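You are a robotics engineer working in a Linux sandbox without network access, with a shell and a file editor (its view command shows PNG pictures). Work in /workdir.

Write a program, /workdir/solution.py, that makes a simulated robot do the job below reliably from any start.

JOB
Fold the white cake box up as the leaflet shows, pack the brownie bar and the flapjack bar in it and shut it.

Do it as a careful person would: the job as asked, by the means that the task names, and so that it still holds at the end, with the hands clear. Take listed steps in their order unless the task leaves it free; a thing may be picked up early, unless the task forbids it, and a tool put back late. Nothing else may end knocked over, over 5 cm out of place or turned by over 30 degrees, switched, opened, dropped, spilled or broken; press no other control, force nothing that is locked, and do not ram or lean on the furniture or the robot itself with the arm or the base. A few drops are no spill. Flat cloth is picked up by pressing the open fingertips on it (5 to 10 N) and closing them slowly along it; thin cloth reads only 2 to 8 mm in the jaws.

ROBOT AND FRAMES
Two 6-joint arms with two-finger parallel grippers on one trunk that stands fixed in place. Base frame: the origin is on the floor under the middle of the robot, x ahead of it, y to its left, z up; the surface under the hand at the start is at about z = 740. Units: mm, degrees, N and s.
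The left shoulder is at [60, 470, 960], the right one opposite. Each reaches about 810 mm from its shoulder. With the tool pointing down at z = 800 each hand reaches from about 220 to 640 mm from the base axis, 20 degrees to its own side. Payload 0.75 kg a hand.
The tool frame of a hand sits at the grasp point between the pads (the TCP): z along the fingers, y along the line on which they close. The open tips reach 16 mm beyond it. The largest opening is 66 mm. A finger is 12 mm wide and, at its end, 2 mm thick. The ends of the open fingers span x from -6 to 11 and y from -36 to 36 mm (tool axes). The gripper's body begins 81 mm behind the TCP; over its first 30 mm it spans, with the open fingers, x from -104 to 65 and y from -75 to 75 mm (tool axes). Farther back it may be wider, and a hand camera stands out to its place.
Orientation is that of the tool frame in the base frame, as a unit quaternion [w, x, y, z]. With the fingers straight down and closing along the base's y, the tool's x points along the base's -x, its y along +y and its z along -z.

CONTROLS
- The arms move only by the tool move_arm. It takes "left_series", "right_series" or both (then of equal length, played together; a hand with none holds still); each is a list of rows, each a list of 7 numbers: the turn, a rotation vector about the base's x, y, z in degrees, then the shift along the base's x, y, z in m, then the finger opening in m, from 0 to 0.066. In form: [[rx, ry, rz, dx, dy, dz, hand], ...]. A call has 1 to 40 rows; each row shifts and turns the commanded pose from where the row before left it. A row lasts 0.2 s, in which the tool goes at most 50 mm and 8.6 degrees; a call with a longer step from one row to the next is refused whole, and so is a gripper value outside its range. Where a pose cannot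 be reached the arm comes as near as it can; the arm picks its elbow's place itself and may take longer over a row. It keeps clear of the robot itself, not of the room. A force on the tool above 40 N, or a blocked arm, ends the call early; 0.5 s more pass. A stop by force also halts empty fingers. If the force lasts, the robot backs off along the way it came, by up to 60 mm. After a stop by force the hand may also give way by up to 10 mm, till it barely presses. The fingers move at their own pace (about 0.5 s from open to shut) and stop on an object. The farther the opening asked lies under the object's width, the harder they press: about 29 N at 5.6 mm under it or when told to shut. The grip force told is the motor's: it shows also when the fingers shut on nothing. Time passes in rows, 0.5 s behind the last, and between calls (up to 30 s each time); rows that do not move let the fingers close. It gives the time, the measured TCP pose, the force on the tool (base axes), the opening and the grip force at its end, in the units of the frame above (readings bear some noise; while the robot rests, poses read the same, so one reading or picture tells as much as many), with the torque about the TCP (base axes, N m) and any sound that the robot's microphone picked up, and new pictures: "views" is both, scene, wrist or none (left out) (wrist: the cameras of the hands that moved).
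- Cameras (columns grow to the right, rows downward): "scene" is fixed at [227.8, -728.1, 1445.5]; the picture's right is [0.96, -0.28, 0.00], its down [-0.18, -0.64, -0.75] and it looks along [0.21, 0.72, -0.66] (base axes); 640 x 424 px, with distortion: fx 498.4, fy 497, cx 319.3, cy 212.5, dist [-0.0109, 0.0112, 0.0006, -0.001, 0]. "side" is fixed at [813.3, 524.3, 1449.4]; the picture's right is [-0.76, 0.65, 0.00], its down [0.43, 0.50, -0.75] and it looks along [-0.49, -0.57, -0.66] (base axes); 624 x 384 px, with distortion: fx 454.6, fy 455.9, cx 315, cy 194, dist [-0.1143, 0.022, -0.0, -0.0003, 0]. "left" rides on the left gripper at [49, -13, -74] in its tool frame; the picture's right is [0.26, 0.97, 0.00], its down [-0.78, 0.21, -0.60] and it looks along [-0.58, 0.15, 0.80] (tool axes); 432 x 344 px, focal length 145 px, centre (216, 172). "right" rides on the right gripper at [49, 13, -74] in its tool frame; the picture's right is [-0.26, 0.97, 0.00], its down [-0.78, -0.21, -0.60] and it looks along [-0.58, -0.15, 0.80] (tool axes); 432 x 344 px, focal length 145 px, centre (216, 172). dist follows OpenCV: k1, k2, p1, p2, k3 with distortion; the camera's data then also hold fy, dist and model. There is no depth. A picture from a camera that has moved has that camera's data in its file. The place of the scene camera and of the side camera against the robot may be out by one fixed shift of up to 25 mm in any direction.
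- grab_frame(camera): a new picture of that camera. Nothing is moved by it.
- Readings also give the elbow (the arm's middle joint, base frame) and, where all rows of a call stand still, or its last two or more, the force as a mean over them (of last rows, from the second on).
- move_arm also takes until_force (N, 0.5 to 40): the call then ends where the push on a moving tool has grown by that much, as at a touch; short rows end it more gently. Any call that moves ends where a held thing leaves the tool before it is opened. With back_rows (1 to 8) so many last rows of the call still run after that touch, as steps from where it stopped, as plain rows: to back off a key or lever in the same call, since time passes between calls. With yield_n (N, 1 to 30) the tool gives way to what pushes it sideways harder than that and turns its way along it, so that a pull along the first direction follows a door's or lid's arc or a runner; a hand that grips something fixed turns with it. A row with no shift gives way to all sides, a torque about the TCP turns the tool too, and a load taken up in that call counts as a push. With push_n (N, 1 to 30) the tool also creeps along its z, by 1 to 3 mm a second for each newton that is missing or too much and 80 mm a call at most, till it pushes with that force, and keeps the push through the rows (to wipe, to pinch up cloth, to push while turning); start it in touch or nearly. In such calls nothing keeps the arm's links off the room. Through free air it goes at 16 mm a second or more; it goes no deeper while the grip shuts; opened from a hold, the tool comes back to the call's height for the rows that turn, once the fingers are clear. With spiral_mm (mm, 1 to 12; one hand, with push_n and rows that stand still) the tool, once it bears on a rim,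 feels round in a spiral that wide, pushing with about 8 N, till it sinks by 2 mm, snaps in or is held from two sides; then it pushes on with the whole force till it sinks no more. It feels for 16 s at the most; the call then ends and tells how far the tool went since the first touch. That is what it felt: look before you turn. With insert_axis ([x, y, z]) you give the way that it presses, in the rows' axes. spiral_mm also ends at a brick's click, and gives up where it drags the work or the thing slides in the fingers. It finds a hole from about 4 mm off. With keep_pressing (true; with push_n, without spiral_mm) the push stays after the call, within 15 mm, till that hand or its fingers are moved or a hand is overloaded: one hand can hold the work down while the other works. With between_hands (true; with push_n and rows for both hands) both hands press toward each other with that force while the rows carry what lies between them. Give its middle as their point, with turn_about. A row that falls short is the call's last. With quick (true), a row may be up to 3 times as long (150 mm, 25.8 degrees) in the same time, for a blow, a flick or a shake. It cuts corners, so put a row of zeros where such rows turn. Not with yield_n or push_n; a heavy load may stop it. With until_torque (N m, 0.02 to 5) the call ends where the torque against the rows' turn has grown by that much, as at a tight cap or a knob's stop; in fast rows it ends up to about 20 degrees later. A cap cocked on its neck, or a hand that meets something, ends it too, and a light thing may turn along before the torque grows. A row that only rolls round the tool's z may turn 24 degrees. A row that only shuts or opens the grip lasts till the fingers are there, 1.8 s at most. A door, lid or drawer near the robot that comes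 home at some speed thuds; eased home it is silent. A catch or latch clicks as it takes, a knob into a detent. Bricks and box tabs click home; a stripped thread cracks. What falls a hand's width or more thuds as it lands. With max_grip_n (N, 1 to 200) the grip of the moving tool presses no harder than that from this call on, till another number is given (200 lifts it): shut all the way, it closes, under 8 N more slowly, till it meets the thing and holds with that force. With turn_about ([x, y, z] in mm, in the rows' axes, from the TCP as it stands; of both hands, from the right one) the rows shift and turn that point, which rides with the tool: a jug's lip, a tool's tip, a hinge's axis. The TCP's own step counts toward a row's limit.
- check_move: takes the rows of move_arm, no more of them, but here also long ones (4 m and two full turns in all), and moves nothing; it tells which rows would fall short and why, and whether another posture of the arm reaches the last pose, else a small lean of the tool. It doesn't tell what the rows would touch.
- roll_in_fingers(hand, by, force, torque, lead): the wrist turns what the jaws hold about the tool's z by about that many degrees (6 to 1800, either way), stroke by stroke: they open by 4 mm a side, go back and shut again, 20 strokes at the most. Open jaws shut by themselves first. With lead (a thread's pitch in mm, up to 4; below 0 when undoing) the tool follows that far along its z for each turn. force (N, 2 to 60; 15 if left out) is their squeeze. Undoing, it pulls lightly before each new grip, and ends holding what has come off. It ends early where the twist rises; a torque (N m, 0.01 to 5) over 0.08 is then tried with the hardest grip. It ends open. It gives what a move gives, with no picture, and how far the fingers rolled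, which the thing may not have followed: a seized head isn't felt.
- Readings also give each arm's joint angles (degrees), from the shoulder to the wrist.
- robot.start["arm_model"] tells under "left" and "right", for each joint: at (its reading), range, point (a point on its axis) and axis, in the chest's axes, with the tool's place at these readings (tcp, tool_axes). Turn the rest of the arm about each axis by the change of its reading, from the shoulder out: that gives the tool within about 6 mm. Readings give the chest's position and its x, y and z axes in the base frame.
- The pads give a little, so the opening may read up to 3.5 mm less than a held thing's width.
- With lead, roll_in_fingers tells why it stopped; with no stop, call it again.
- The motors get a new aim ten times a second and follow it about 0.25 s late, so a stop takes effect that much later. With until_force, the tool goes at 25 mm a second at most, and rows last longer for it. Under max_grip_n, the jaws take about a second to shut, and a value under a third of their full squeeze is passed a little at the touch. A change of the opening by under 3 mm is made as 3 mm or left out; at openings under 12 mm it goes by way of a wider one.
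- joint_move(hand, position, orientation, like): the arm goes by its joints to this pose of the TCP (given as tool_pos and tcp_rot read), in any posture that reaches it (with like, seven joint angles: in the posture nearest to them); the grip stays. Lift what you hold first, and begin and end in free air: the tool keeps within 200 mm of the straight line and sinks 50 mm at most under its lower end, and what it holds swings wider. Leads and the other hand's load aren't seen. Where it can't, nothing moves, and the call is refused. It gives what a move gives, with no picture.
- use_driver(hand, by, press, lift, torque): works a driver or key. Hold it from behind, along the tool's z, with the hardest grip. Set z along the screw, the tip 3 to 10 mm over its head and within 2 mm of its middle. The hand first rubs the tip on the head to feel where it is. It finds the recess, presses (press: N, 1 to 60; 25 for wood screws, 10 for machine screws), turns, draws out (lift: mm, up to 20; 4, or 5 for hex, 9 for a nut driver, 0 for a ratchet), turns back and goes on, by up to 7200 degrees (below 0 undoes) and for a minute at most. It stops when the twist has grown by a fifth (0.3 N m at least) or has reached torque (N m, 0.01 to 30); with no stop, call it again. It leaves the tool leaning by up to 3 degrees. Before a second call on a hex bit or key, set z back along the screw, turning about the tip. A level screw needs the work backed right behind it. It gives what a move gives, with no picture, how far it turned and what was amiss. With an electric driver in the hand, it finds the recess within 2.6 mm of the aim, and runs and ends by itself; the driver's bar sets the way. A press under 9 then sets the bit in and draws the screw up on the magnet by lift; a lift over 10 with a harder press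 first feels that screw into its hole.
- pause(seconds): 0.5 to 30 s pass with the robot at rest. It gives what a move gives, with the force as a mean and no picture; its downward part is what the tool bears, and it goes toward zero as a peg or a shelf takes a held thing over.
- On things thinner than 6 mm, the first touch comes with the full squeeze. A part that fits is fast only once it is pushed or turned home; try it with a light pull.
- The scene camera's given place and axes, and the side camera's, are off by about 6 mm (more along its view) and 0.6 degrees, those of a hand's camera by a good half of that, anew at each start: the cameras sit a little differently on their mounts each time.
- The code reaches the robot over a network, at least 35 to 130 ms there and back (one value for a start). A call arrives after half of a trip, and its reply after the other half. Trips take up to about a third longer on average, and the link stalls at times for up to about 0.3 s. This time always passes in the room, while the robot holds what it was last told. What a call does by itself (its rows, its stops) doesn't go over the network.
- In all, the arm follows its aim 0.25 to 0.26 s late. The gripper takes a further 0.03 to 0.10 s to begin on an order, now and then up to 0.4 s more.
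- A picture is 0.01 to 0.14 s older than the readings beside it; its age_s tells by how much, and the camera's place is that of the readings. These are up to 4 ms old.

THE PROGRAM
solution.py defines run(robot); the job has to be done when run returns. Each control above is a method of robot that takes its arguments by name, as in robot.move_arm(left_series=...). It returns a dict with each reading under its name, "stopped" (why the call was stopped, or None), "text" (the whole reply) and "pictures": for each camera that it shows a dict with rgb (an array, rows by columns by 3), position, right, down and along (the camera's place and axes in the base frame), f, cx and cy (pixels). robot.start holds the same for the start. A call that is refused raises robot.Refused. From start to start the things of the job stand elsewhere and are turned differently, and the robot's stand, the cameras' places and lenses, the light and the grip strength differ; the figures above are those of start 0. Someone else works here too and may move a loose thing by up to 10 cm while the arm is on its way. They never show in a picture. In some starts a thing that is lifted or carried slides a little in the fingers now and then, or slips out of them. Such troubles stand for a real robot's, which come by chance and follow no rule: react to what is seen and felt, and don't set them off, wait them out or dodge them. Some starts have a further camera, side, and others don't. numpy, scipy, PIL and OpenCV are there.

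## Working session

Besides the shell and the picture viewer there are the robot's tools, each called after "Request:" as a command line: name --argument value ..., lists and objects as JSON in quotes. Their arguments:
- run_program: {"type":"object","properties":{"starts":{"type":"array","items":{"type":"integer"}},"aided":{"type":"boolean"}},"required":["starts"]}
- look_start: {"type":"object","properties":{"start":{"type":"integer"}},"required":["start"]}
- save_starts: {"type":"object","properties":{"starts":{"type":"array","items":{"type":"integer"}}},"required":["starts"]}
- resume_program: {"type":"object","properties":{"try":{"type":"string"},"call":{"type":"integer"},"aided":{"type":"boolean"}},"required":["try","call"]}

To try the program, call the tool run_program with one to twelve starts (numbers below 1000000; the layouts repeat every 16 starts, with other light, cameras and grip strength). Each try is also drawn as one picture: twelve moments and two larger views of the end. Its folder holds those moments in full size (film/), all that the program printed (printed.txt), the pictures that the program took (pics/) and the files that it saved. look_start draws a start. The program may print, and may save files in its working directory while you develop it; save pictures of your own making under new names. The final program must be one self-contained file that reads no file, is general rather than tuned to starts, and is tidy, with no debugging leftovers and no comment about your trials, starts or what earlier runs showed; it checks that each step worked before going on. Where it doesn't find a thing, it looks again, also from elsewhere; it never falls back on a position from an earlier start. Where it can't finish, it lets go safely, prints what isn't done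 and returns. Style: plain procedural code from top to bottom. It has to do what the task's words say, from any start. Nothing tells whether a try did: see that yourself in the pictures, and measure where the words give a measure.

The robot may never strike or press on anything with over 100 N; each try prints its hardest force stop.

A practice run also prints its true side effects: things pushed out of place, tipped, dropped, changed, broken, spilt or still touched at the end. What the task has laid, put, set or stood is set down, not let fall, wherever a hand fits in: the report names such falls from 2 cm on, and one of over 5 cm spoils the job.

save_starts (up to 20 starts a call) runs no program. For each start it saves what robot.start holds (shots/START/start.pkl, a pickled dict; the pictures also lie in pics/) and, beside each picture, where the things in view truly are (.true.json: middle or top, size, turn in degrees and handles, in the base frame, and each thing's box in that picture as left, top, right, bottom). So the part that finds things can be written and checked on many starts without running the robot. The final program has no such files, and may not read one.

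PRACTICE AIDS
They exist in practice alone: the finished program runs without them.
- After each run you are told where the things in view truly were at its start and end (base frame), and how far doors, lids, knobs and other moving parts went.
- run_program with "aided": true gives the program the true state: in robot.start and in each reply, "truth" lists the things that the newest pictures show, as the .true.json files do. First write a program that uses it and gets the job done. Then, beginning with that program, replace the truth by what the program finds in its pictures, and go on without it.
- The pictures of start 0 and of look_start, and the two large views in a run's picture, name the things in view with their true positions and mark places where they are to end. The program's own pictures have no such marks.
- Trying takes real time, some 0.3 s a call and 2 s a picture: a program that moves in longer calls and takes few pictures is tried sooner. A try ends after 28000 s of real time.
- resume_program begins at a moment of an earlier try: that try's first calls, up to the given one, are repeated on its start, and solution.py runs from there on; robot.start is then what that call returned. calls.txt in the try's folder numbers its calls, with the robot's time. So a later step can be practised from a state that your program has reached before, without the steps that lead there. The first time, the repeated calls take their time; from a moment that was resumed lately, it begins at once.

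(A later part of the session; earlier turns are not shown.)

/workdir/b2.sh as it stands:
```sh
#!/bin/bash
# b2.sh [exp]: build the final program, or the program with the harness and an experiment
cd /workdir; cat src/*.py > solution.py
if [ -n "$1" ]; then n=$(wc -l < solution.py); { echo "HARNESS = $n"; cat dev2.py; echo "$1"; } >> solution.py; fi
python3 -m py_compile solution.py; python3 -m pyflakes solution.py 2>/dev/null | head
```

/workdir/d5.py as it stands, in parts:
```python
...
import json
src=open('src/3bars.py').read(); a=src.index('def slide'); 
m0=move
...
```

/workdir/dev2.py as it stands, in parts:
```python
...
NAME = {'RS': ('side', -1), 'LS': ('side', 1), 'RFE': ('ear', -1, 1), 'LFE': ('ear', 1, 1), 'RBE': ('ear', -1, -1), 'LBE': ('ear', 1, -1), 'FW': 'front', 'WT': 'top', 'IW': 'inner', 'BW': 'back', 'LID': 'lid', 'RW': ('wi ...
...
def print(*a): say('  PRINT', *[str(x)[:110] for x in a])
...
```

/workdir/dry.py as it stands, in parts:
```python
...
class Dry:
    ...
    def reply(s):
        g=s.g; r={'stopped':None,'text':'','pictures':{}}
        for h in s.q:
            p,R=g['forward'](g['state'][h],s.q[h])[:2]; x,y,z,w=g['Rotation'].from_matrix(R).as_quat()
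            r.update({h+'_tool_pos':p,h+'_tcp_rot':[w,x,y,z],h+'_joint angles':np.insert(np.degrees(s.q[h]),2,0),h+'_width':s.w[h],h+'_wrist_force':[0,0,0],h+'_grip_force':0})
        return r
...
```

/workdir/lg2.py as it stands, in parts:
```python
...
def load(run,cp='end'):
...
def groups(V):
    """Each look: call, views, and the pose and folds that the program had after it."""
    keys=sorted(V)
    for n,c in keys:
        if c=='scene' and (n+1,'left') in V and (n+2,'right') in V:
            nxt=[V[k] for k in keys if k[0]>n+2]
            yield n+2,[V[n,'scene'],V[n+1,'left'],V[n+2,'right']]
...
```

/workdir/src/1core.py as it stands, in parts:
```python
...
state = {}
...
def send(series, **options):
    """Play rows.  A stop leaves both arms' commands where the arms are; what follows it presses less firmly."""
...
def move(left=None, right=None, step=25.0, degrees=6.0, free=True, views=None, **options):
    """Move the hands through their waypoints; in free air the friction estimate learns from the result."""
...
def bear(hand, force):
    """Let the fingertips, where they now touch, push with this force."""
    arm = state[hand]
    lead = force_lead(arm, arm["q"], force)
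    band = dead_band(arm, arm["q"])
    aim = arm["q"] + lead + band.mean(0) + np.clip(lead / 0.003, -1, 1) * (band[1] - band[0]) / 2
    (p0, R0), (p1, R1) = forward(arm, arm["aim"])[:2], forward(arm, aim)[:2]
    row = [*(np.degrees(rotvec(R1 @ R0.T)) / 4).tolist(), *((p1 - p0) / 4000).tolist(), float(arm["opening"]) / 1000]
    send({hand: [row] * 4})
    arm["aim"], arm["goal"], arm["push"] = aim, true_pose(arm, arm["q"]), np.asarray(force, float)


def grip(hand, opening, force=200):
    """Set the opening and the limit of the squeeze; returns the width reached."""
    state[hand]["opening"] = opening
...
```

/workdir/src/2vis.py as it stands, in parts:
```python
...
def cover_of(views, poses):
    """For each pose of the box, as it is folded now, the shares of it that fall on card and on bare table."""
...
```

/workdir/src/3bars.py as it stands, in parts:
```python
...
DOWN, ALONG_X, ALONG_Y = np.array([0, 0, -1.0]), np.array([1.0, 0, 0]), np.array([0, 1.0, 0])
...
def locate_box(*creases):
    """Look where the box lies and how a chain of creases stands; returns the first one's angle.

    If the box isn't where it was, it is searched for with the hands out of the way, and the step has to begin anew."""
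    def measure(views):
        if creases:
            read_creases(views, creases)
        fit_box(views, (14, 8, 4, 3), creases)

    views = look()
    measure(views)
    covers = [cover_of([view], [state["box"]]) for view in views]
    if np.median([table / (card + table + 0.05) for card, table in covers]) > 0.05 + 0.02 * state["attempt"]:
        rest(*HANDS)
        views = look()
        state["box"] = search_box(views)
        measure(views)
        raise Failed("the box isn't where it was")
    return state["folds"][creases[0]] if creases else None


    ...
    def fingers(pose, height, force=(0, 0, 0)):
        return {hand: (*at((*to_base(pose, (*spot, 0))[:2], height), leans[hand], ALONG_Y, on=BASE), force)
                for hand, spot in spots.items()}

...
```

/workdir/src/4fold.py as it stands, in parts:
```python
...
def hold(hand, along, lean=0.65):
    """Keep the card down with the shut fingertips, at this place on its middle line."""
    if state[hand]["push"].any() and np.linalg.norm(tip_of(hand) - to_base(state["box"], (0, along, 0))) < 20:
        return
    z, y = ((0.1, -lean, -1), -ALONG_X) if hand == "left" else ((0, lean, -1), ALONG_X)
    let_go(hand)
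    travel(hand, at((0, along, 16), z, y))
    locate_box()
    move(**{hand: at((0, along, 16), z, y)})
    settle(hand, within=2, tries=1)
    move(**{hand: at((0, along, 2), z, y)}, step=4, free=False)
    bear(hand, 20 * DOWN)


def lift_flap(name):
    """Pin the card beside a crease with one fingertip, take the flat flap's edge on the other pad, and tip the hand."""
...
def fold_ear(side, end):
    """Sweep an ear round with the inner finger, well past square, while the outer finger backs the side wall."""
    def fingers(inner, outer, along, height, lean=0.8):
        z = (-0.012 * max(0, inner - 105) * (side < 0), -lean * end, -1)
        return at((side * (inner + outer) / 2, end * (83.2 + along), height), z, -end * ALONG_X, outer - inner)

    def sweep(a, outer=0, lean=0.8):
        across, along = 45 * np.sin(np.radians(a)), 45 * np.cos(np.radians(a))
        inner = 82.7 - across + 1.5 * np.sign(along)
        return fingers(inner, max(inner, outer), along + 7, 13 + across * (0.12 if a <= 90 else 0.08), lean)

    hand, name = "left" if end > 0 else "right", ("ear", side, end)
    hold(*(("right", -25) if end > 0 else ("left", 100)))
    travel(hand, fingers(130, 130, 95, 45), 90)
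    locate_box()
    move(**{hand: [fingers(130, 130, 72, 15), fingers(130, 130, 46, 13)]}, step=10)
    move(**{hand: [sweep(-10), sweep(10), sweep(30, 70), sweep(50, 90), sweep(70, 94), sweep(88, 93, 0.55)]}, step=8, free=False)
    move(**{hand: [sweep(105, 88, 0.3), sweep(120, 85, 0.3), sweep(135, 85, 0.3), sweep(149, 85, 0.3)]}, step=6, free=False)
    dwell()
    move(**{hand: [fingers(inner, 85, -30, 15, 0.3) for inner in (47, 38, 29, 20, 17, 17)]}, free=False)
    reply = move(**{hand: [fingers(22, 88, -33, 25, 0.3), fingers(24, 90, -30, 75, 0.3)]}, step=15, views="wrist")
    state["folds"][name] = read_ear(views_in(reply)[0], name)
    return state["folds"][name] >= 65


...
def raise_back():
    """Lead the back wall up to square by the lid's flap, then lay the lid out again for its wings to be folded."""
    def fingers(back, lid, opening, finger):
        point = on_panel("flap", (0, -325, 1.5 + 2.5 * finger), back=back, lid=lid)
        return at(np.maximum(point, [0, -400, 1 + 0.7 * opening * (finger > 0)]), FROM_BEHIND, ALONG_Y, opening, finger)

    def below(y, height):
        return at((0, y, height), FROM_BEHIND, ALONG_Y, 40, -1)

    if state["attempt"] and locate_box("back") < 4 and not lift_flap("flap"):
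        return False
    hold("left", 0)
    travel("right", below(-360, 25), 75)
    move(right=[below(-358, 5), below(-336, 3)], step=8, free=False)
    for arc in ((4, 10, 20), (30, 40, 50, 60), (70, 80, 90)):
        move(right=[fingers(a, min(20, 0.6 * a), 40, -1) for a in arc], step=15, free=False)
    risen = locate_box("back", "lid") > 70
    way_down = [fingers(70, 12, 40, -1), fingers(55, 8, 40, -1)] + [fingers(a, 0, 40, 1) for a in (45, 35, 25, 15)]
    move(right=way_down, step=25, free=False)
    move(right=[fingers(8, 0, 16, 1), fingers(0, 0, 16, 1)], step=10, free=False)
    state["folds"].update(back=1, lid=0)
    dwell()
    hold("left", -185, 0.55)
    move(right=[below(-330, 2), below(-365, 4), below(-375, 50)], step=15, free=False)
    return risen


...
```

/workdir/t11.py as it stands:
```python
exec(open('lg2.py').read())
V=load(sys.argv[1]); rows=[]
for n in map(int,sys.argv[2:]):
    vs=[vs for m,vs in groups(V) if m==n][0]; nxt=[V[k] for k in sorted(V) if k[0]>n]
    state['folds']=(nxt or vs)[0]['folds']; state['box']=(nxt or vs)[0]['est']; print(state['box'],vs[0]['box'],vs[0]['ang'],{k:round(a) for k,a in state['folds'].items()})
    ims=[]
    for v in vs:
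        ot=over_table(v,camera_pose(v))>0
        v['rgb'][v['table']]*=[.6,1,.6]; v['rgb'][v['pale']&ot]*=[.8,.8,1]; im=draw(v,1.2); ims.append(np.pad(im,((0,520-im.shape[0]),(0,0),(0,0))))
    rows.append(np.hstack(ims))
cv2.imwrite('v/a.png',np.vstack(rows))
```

```bash
cd /workdir && cut -c1-200 runs/067_start14/out.txt; ls runs/067_start14/pics | tr '\n' ' '; cat mont.py | head -20
```

```text
  #420 located [387.4  97.2  -0. ] dbox [0.6 2.8 0. ] bare 0.000 | RS=91 LS=90 RFE=90 LFE=90 RBE=81 LBE=84 FW=90 WT=89 IW=90 LF=17
  #425 a R tip=[   0.8 -346.1   40. ] miss=[ 0.8 -0.3  0.9] F=[-3. -1.  6.] w=40 g=0.1 dbox [2.6 0.8 0. ] 
  #427 b R tip=[  -2.7 -321.6   16.3] miss=[-2.7  0.2 -0.8] F=[-7. -4.  6.] w=40 g=0.6 dbox [2.6 0.8 0. ] 
  #429 4 R tip=[  -1.6 -309.8   41.2] miss=[-1.6 -0.9 -2.8] F=[ -2.  -0. -10.] w=40 g=0.1 dbox [2.6 0.8 0. ] BW=3 LID=4 LF=21
  #431 10 R tip=[  -2.3 -301.8   77.3] miss=[-2.3 -0.3 -2.5] F=[-0. -0. -8.] w=40 g=0.3 dbox [2.6 0.8 0. ] BW=8 LID=8
  #433 20 R tip=[  -1.8 -277.6  132.3] miss=[-1.8 -0.5 -3. ] F=[  0.  -0. -10.] w=40 g=0.1 dbox [2.6 0.8 0. ] BW=18 LID=14
  #435 30 R tip=[  -1.3 -238.9  180. ] miss=[-1.3  0.4 -2.3] F=[-0. -0. -9.] w=40 g=1.2 dbox [2.6 0.8 0. ] RS=89 BW=27 LID=22
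  #437 40 R tip=[  -1.2 -202.5  210.3] miss=[-1.2 -0.3 -1.7] F=[-11.  -7.  -0.] w=40 g=0.0 dbox [2.6 0.8 0. ] RBE=84 LBE=85 BW=35 LID=26
  #439 50 R tip=[  -1.4 -167.3  230.4] miss=[-1.4 -1.2 -1.1] F=[-11.  -8.  -2.] w=40 g=0.6 dbox [2.6 0.8 0. ] BW=44
STEP 21 raise_back ok call 440 t=787 cpu=0 peak 22 l travel:314 | 
END RS=89 LS=90 RFE=90 LFE=90 RBE=86 LBE=86 FW=90 WT=89 IW=90 BW=44 LID=26 LF=21 [ 48. 249.   9.] [160. 264.   9.]
466_scene.json 466_scene.png 468_scene.json 468_scene.png 469_left.json 469_left.png 470_right.json 470_right.png 475_scene.json 475_scene.png 476_right.json 476_right.png 477_scene.json 477_scene.png 478_right.json 478_right.png 479_scene.json 479_scene.png 480_right.json 480_right.png 481_scene.json 481_scene.png 482_right.json 482_right.png 483_scene.json 483_scene.png 484_right.json 484_right.png 485_scene.json 485_scene.png 486_right.json 486_right.png 487_scene.json 487_scene.png 488_right.json 488_right.png 489_scene.json 489_scene.png 490_scene.json 490_scene.png import sys,cv2,numpy as np
# mont.py out cols scale files...
out,cols,sc=sys.argv[1],int(sys.argv[2]),float(sys.argv[3])
ims=[]
for f in sys.argv[4:]:
    crop=None
    if '@' in f: f,c=f.split('@'); crop=list(map(int,c.split(',')))
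    im=cv2.imread(f)
    if crop: im=im[crop[1]:crop[3],crop[0]:crop[2]]
    im=(255*(im/255.)**0.7).astype('u1')
    im=cv2.resize(im,None,fx=sc,fy=sc,interpolation=cv2.INTER_CUBIC if sc>1 else cv2.INTER_AREA)
    cv2.putText(im,f.split('/')[-1][:-4],(3,12),0,0.42,(0,255,255),1); ims.append(im)
h=max(i.shape[0] for i in ims); w=max(i.shape[1] for i in ims)
M=np.zeros((h*((len(ims)+cols-1)//cols),w*cols,3),'u1')
for k,i in enumerate(ims): M[k//cols*h:k//cols*h+i.shape[0],k%cols*w:k%cols*w+i.shape[1]]=i
cv2.imwrite(out,M)
```

```bash
cd /workdir && P=runs/067_start14/pics; python3 mont.py v/a.png 4 1 $P/476_right.png $P/478_right.png $P/480_right.png $P/482_right.png $P/484_right.png $P/486_right.png $P/488_right.png $P/489_scene.png@100,0,532,344; sed -n 417,436p runs/066_start14/calls.txt | cut -c1-150
```

```text
417 766.9 s move_arm
418 766.9 s grab_frame
419 767.0 s grab_frame
420 767.1 s grab_frame
421 768.2 s move_arm
422 769.1 s move_arm
423 770.7 s move_arm
424 772.0 s move_arm
425 776.6 s move_arm
426 778.6 s move_arm
427 781.3 s move_arm
428 785.1 s move_arm
429 787.7 s move_arm
430 787.7 s grab_frame
431 787.8 s grab_frame
432 787.9 s grab_frame
433 793.2 s move_arm
434 795.2 s move_arm
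435 802.8 s pause
436 804.1 s move_arm
```

View /workdir/v/a.png

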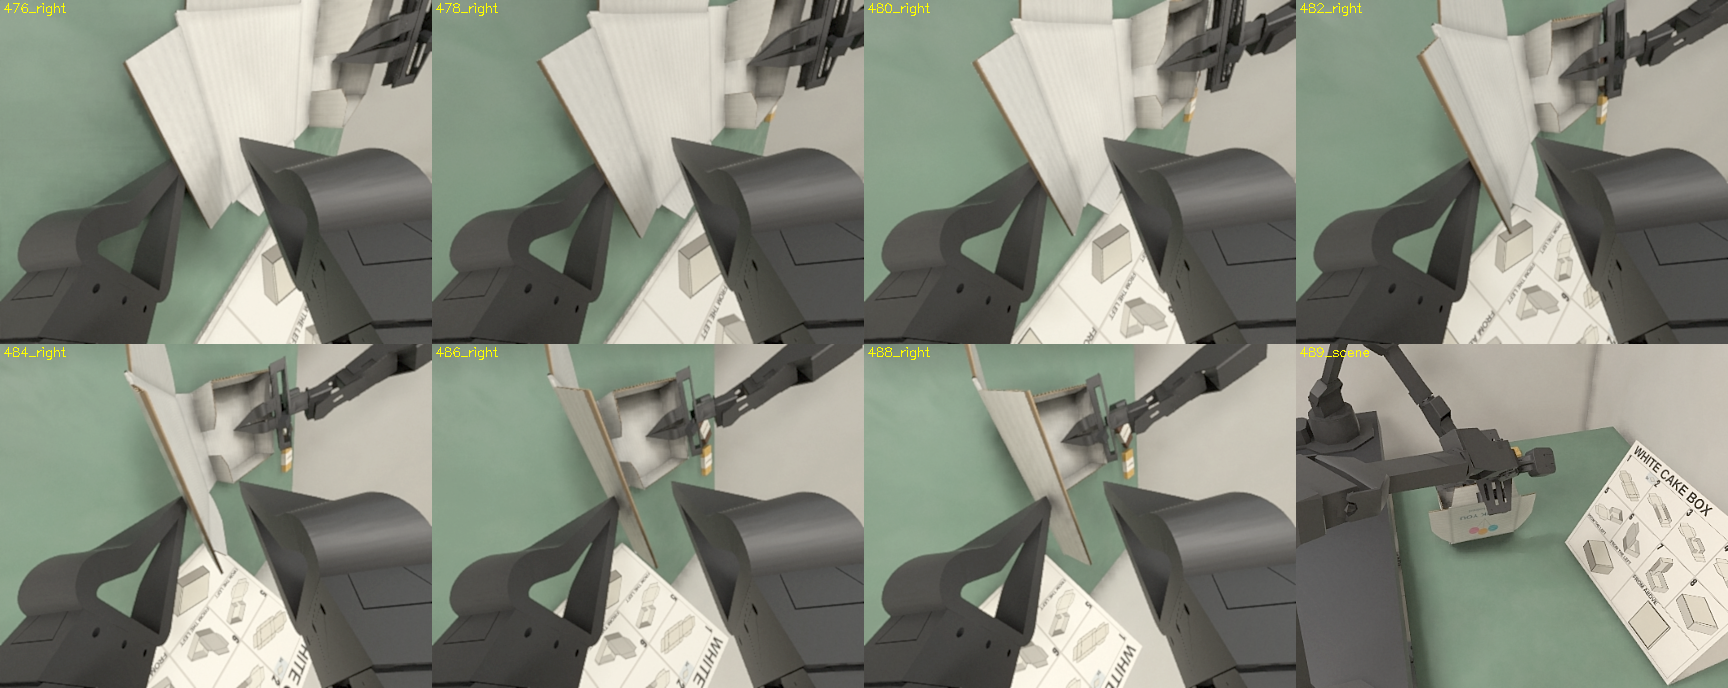

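```bash
cd /workdir && python3 t11.py 066_start14 432 | cut -c1-400
```

```text
[389.9  93.   -0.5] [390.  98.   0.] {'RS': 89.1, 'LS': 89.6, 'RFE': 89.6, 'LFE': 89.6, 'RBE': 83.1, 'LBE': 84.2, 'FW': 89.5, 'WT': 88.8, 'IW': 90.4, 'BW': 4.0, 'LID': 14.8, 'RW': 16.9} {('side', -1): 93, ('side', 1): 92, ('ear', -1, -1): 85, ('ear', -1, 1): 85, ('ear', 1, -1): 85, ('ear', 1, 1): 90, 'inner': 89, 'front': 85, 'top': 84, ('wing', -1): 17, ('wing', 1): 17, 'flap': 17, 'back': 1, 'li
```

View /workdir/v/a.png

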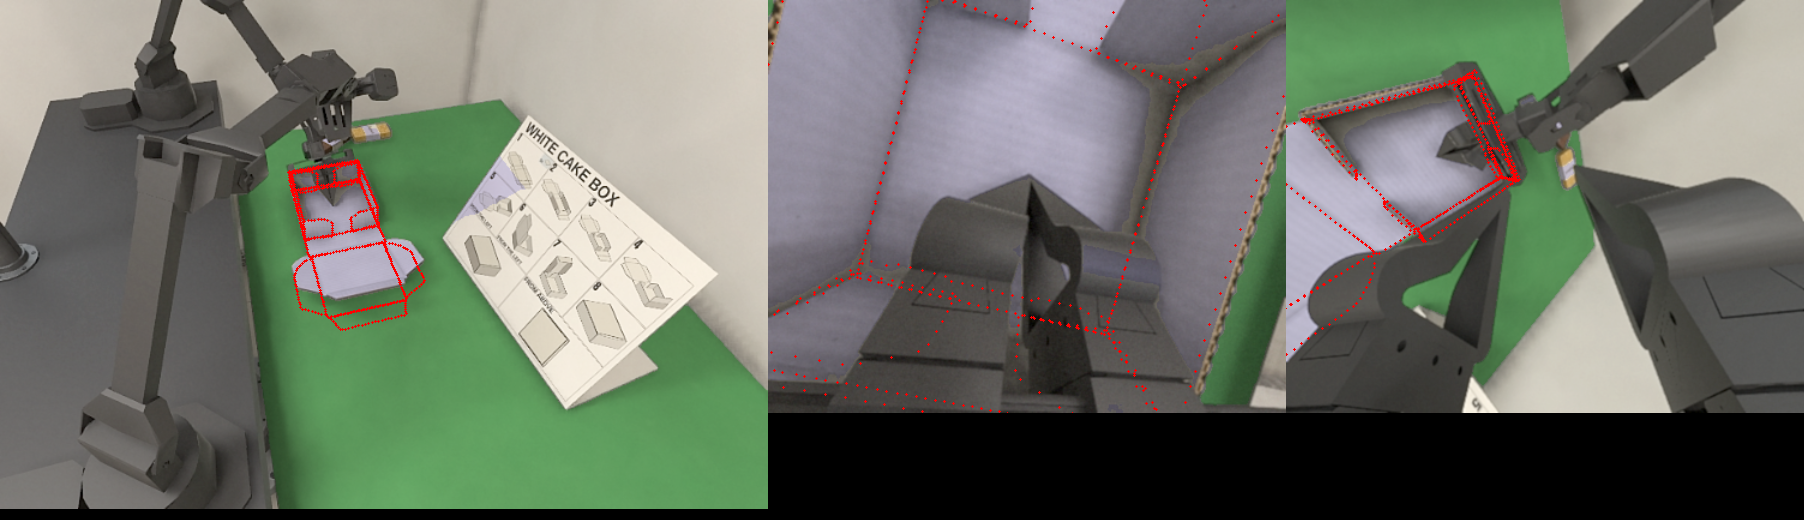

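```bash
cd /workdir && for r in runs/06[456]_*; do echo "$(basename $r) $(grep -E '^STEP (6|7|8|9|11|12) ' $r/out.txt | sed 's/.*| //' | tr '\n' '|') $(grep -h ' ear ' $r/out.txt | awk '{print $4}' | tr '\n' ' ') $(grep -A9 'STEP 20' $r/out.txt | grep -o 'BW [0-9-]*/[0-9-]* LID.*' | head -1| cut -c1-24)"; done; for r in runs/06[456]_*; do echo "$(basename $r) $(grep STEP $r/out.txt | awk '{for(i=1;i<=NF;i++) if($i=="peak" && $(i+1)>=33) print $2":"$(i+1)$(i+2)":"$(i+3)}' | sed -E 's/[a-z_]+:[0-9]+>//g' | tr '\n' ' ')"; done
```

```text
064_start6 ||LBE=90|RS=90 RBE=88|LFE=88|RFE=91| 90/90 85/88 85/88 90/91  BW 96/90 LID 14/19 | RBE
064_start9   
065_start1 ||LS=89 LBE=90|RS=90 RBE=84|LFE=89|RFE=87| 90/90 80/84 85/89 85/87  BW 92/90 LID 17/18 | RBE
065_start12 ||LS=88 LBE=88|RS=90 RBE=88|LFE=89|RFE=88| 90/88 85/88 90/89 85/88  BW 95/90 LID 13/18 | RBE
065_start7 ||LS=91 LBE=88|RS=90 RBE=88|LS=90 LFE=90|RFE=86 RBE=85| 85/88 85/88 90/90 85/86  
065_start9 ||LS=90 LBE=90|RS=90 RBE=88|LFE=90|RFE=87| 90/90 85/88 90/90 85/87  BW 90/90 LID 18/17 | RBE
066_start11 ||LS=89 LBE=89|RBE=87|LFE=89|RFE=88 RBE=86| 90/89 85/87 90/89 85/88  BW 85/90 LID 23/17 | RBE
066_start14 ||LS=90 LBE=88|RS=91 RBE=88|LFE=88|RFE=87 RBE=84| 85/88 85/88 90/88 85/87  BW 6/4 LID 13/15 | RBE=8
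066_start19 ||LS=90 LBE=88|RS=90 RBE=88|LFE=89|RFE=87 RBE=86| 85/88 85/88 90/89 85/87  BW 91/90 LID 18/18 | RBE
066_start20 ||LS=91 LBE=87|RS=90 RBE=88|LFE=91|RFE=89| 85/87 85/88 90/91 85/89  BW 94/90 LID 15/17 | RBE
066_start21 ||LS=92 LBE=88|RS=91 RBE=87|LFE=89|RFE=87 RBE=84| 85/88 85/87 85/89 85/87  BW 92/90 LID 18/19 | RBE
066_start31 ||LS=89 LBE=89|RS=90 RBE=89|LFE=88|RFE=89| 85/89 85/89 85/88 85/89  BW 91/90 LID 18/18 | RBE
066_start7 ||LS=91 LBE=87|RS=90 RBE=88|LFE=91 LBE=86|RFE=87 RBE=85| 85/87 90/88 90/91 85/87  BW 96/89 LID 13/19 | RBE
066_start8 ||LS=91 LBE=89|RS=90 RBE=89|LFE=87|RS=90 RFE=86| 90/89 85/89 85/87 85/86  BW 95/90 LID 14/18 | RBE
064_start6 5:35r:lift_flap:986 13:36l:lift_flap:995 14:35l:lift_flap:995 16:38l:grip:257 18:34r:lift_flap:986 21:34l:hold:958 
064_start9 
065_start1 5:35r:lift_flap:989 21:34l:bear:250 
065_start12 18:34r:lift_flap:997 21:34l:bear:250 
065_start7 16:35l:seat_tabs:1167 
065_start9 3:34l:calibrate:731 5:35r:lift_flap:997 13:34l:lift_flap:998 
066_start11 0:33l:calibrate:732 2:33l:carry_bar:856 3:34l:calibrate:732 5:33r:lift_flap:990 6:34l:bear:250 13:35l:lift_flap:999 14:36l:lift_flap:999 16:34l:seat_tabs:1168 19:34r:lift_flap:990 21:38l:bear:250 
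066_start14 6:34l:bear:250 19:35r:lift_flap:990 21:36l:bear:250 
066_start19 4:33r:lift_flap:990 18:35r:lift_flap:990 
066_start20 5:33r:lift_flap:990 18:33r:lift_flap:990 19:36r:lift_flap:990 
066_start21 5:39r:lift_flap:990 
066_start31 2:33l:settle:281 4:36r:lift_flap:990 5:34r:lift_flap:990 19:36r:lift_flap:990 
066_start7 5:34r:lift_flap:990 19:34r:lift_flap:990 
066_start8 4:36r:lift_flap:990 5:33r:lift_flap:990 18:36r:lift_flap:990 
```

```bash
cd /workdir && cat > t15.py <<'E'
exec(open('lg2.py').read())
np.set_printoptions(precision=2)
for run in sys.argv[1:]:
    V=load(run); G=list(groups(V))
    for (n,vs),(n2,vs2) in zip(G,G[1:]):
        state['folds']=dict(vs2[0]['folds']); state['box']=vs2[0]['est']
        if 'locate_box:76' in vs2[0]['where'] and vs2[0]['where'].split('>')[-2]!=vs[0]['where'].split('>')[-2] and int(vs2[0]['where'].split('>')[-2][-3:])>765:
            per=np.array([(lambda c,t:t[0]/(c[0]+t[0]+.05))(*cover_of([v],[state['box']])) for v in vs])
            print(run,n,vs[0]['where'][:30],per,[f"{s} {state['folds'].get(NAME[s],0):.0f}/{a:.0f}" for s,a in vs[0]['ang'].items() if abs(a-state['folds'].get(NAME[s],0))>6])
E
python3 t15.py 066_start8 066_start19 066_start20 066_start31; grep -h located runs/066*/out.txt | grep -o 'bare [0-9.]*' | sort | tail -12 | tr '\n' ' '; for r in runs/066*; do echo $r $(grep -A99 'STEP 24' $r/out.txt | grep located | sed -E 's/.*dbox (\[[^]]*\]).*/\1/' | tr '\n' ' '); done
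```

```text
066_start8 189 fold_ear:1071>locate_box:763>l [0.   0.08 0.05] ['RFE -32/-40', 'LFE -32/-39', 'LBE -32/-39']
066_start8 224 fold_ear:1071>locate_box:763>l [0.   0.07 0.06] ['RFE -32/-40', 'LFE -32/-39', 'RBE -32/-40']
066_start19 498 stand_lid:1265>locate_box:763> [0.07 0.   0.07] []
066_start20 67 bring_blank:933>locate_box:763 [0.18 0.13 0.13] []
066_start31 513 pack:1276>locate_box:763>look: [0.06 0.   0.08] ['LID -0/8']
066_start31 545 shut:1333>is_shut:1329>locate_ [0.06 0.   0.06] ['LID 0/8']
bare 0.035 bare 0.035 bare 0.037 bare 0.038 bare 0.038 bare 0.043 bare 0.043 bare 0.044 bare 0.053 bare 0.053 bare 0.057 bare 0.060 runs/066_start11 [ 1.4 -3.8 -0.1] [1.3 3.3 0. ] [ 1.4 -2.7 0.8] [ 1.7 -0. 0.6] [ 2.1 -3. 0.6] [ 2.1 -0.7 0.7] [1.3 3.1 1.1] [3.6 0.9 0.2]
runs/066_start14
runs/066_start19 [ 5.5 -2.8 -0.2] [ 4. -1.6 -0.2] [ 5.7 -3. -0. ] [ 5.6 -3. -0. ] [ 6.3 -3. -0. ] [ 6.5 -3.1 -0.2] [ 6. -2.6 -0.1] [ 6.4 -3.6 -0. ]
runs/066_start20 [ 4.9 -2. 0.1] [ 5.4 -0.1 -0.2] [ 6.2 -3.7 -0.1] [ 6.2 -2.8 -0.2] [ 5.9 -3.4 -0. ] [ 5.7 -2.9 0.3] [ 5.8 -1.8 0.2] [ 5.2 -2.6 -0.6]
runs/066_start21 [-8.3 0.2 -0.5] [-8.2 -0.3 -0.6] [-7.4 0.4 -0.3] [-7.5 0.8 -0.4] [-7.2 -0.1 -0.2] [-7.4 0.3 -0.5] [-6.9 -0.1 -0.4] [-8.1 0. 0.5]
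runs/066_start31 [-2.8 -2.3 -0.1] [-3.4 -2.1 0.1] [-2.8 -3.7 0. ] [-2.9 -3.7 0.1] [-3.1 -3.8 -0. ] [-3.2 -4. 0.1] [-2.2 -3.4 0.3] [-2.8 -2.2 0.3]
runs/066_start7 [-3.5 0.7 0.2] [-5.5 2.6 0.6] [-2.2 0.9 0.4] [-2.3 0.9 0.3] [-2.1 0.9 0.2] [-1.9 0.8 0.2] [-4.4 0.3 0.7] [-3.3 -0. 0.5]
runs/066_start8 [-0.3 -1.2 0. ] [-1. -0.1 -0. ] [ 1.8 -1.5 -1. ] [ 1.1 -1.6 -0.9] [ 1. -1.6 -0.9] [ 1.4 -1.7 -0.9] [ 1.6 -1.8 -1. ] [ 0.6 -1.1 0.1]
```

```bash
cd /workdir && python3 - <<'E'
def sub(p,*pairs):
    s=open(p).read()
    for a,b in pairs:
        assert s.count(a)==1,(a,s.count(a)); s=s.replace(a,b)
    open(p,'w').write(s)
sub('src/3bars.py',('> 0.05 + 0.02 * state["attempt"]','> 0.09 + 0.02 * state["attempt"]'))
sub('src/1core.py',('''    """Let the fingertips, where they now touch, push with this force."""''','''    """Let the fingertips, where they now touch, push with this force; returns the force read, friction included."""'''),
('''    send({hand: [row] * 4})
''','''    reply = send({hand: [row] * 4})
'''),('''np.asarray(force, float)


def grip''','''np.asarray(force, float)
    return np.linalg.norm(reply[hand + "_wrist_force"])


def grip'''))
sub('src/4fold.py',('''    bear(hand, 20 * DOWN)


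def lift_flap''','''    to_spare = 33 - bear(hand, 12 * DOWN)
    bear(hand, min(20, 12 + to_spare) * DOWN)


def lift_flap'''),
('''    """Sweep an ear round with the inner finger, well past square, while the outer finger backs the side wall."""
''','''    """Sweep an ear round with the inner finger, well past square, while the outer finger backs the side wall.

    A back ear is bent a little farther: if it stood out, the back wall would wedge under it."""
'''),
('''    move(**{hand: [sweep(105, 88, 0.3), sweep(120, 85, 0.3), sweep(135, 85, 0.3), sweep(149, 85, 0.3)]}, step=6, free=False)
''','''    move(**{hand: [sweep(105, 88, 0.3)] + [sweep(a, 85, 0.3) for a in (120, 135, 149 if end > 0 else 157)]}, step=6, free=False)
'''),
('''    if state["attempt"] and locate_box("back") < 4 and not lift_flap("flap"):
''','''    if state["attempt"] and locate_box("flap") < 10 and not lift_flap("flap"):
'''),
('''    for arc in ((4, 10, 20), (30, 40, 50, 60), (70, 80, 90)):
        move(right=[fingers(a, min(20, 0.6 * a), 40, -1) for a in arc], step=15, free=False)
''','''    for back in (4, 10, 20, 30, 40, 50, 60, 70, 80, 90):
        move(right=fingers(back, min(20 + state["attempt"], 0.7 * back), 40, -1), step=12, free=False)
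'''))
E
./b2.sh 'def run(robot): go(robot)'
```

```text
(no output)
```

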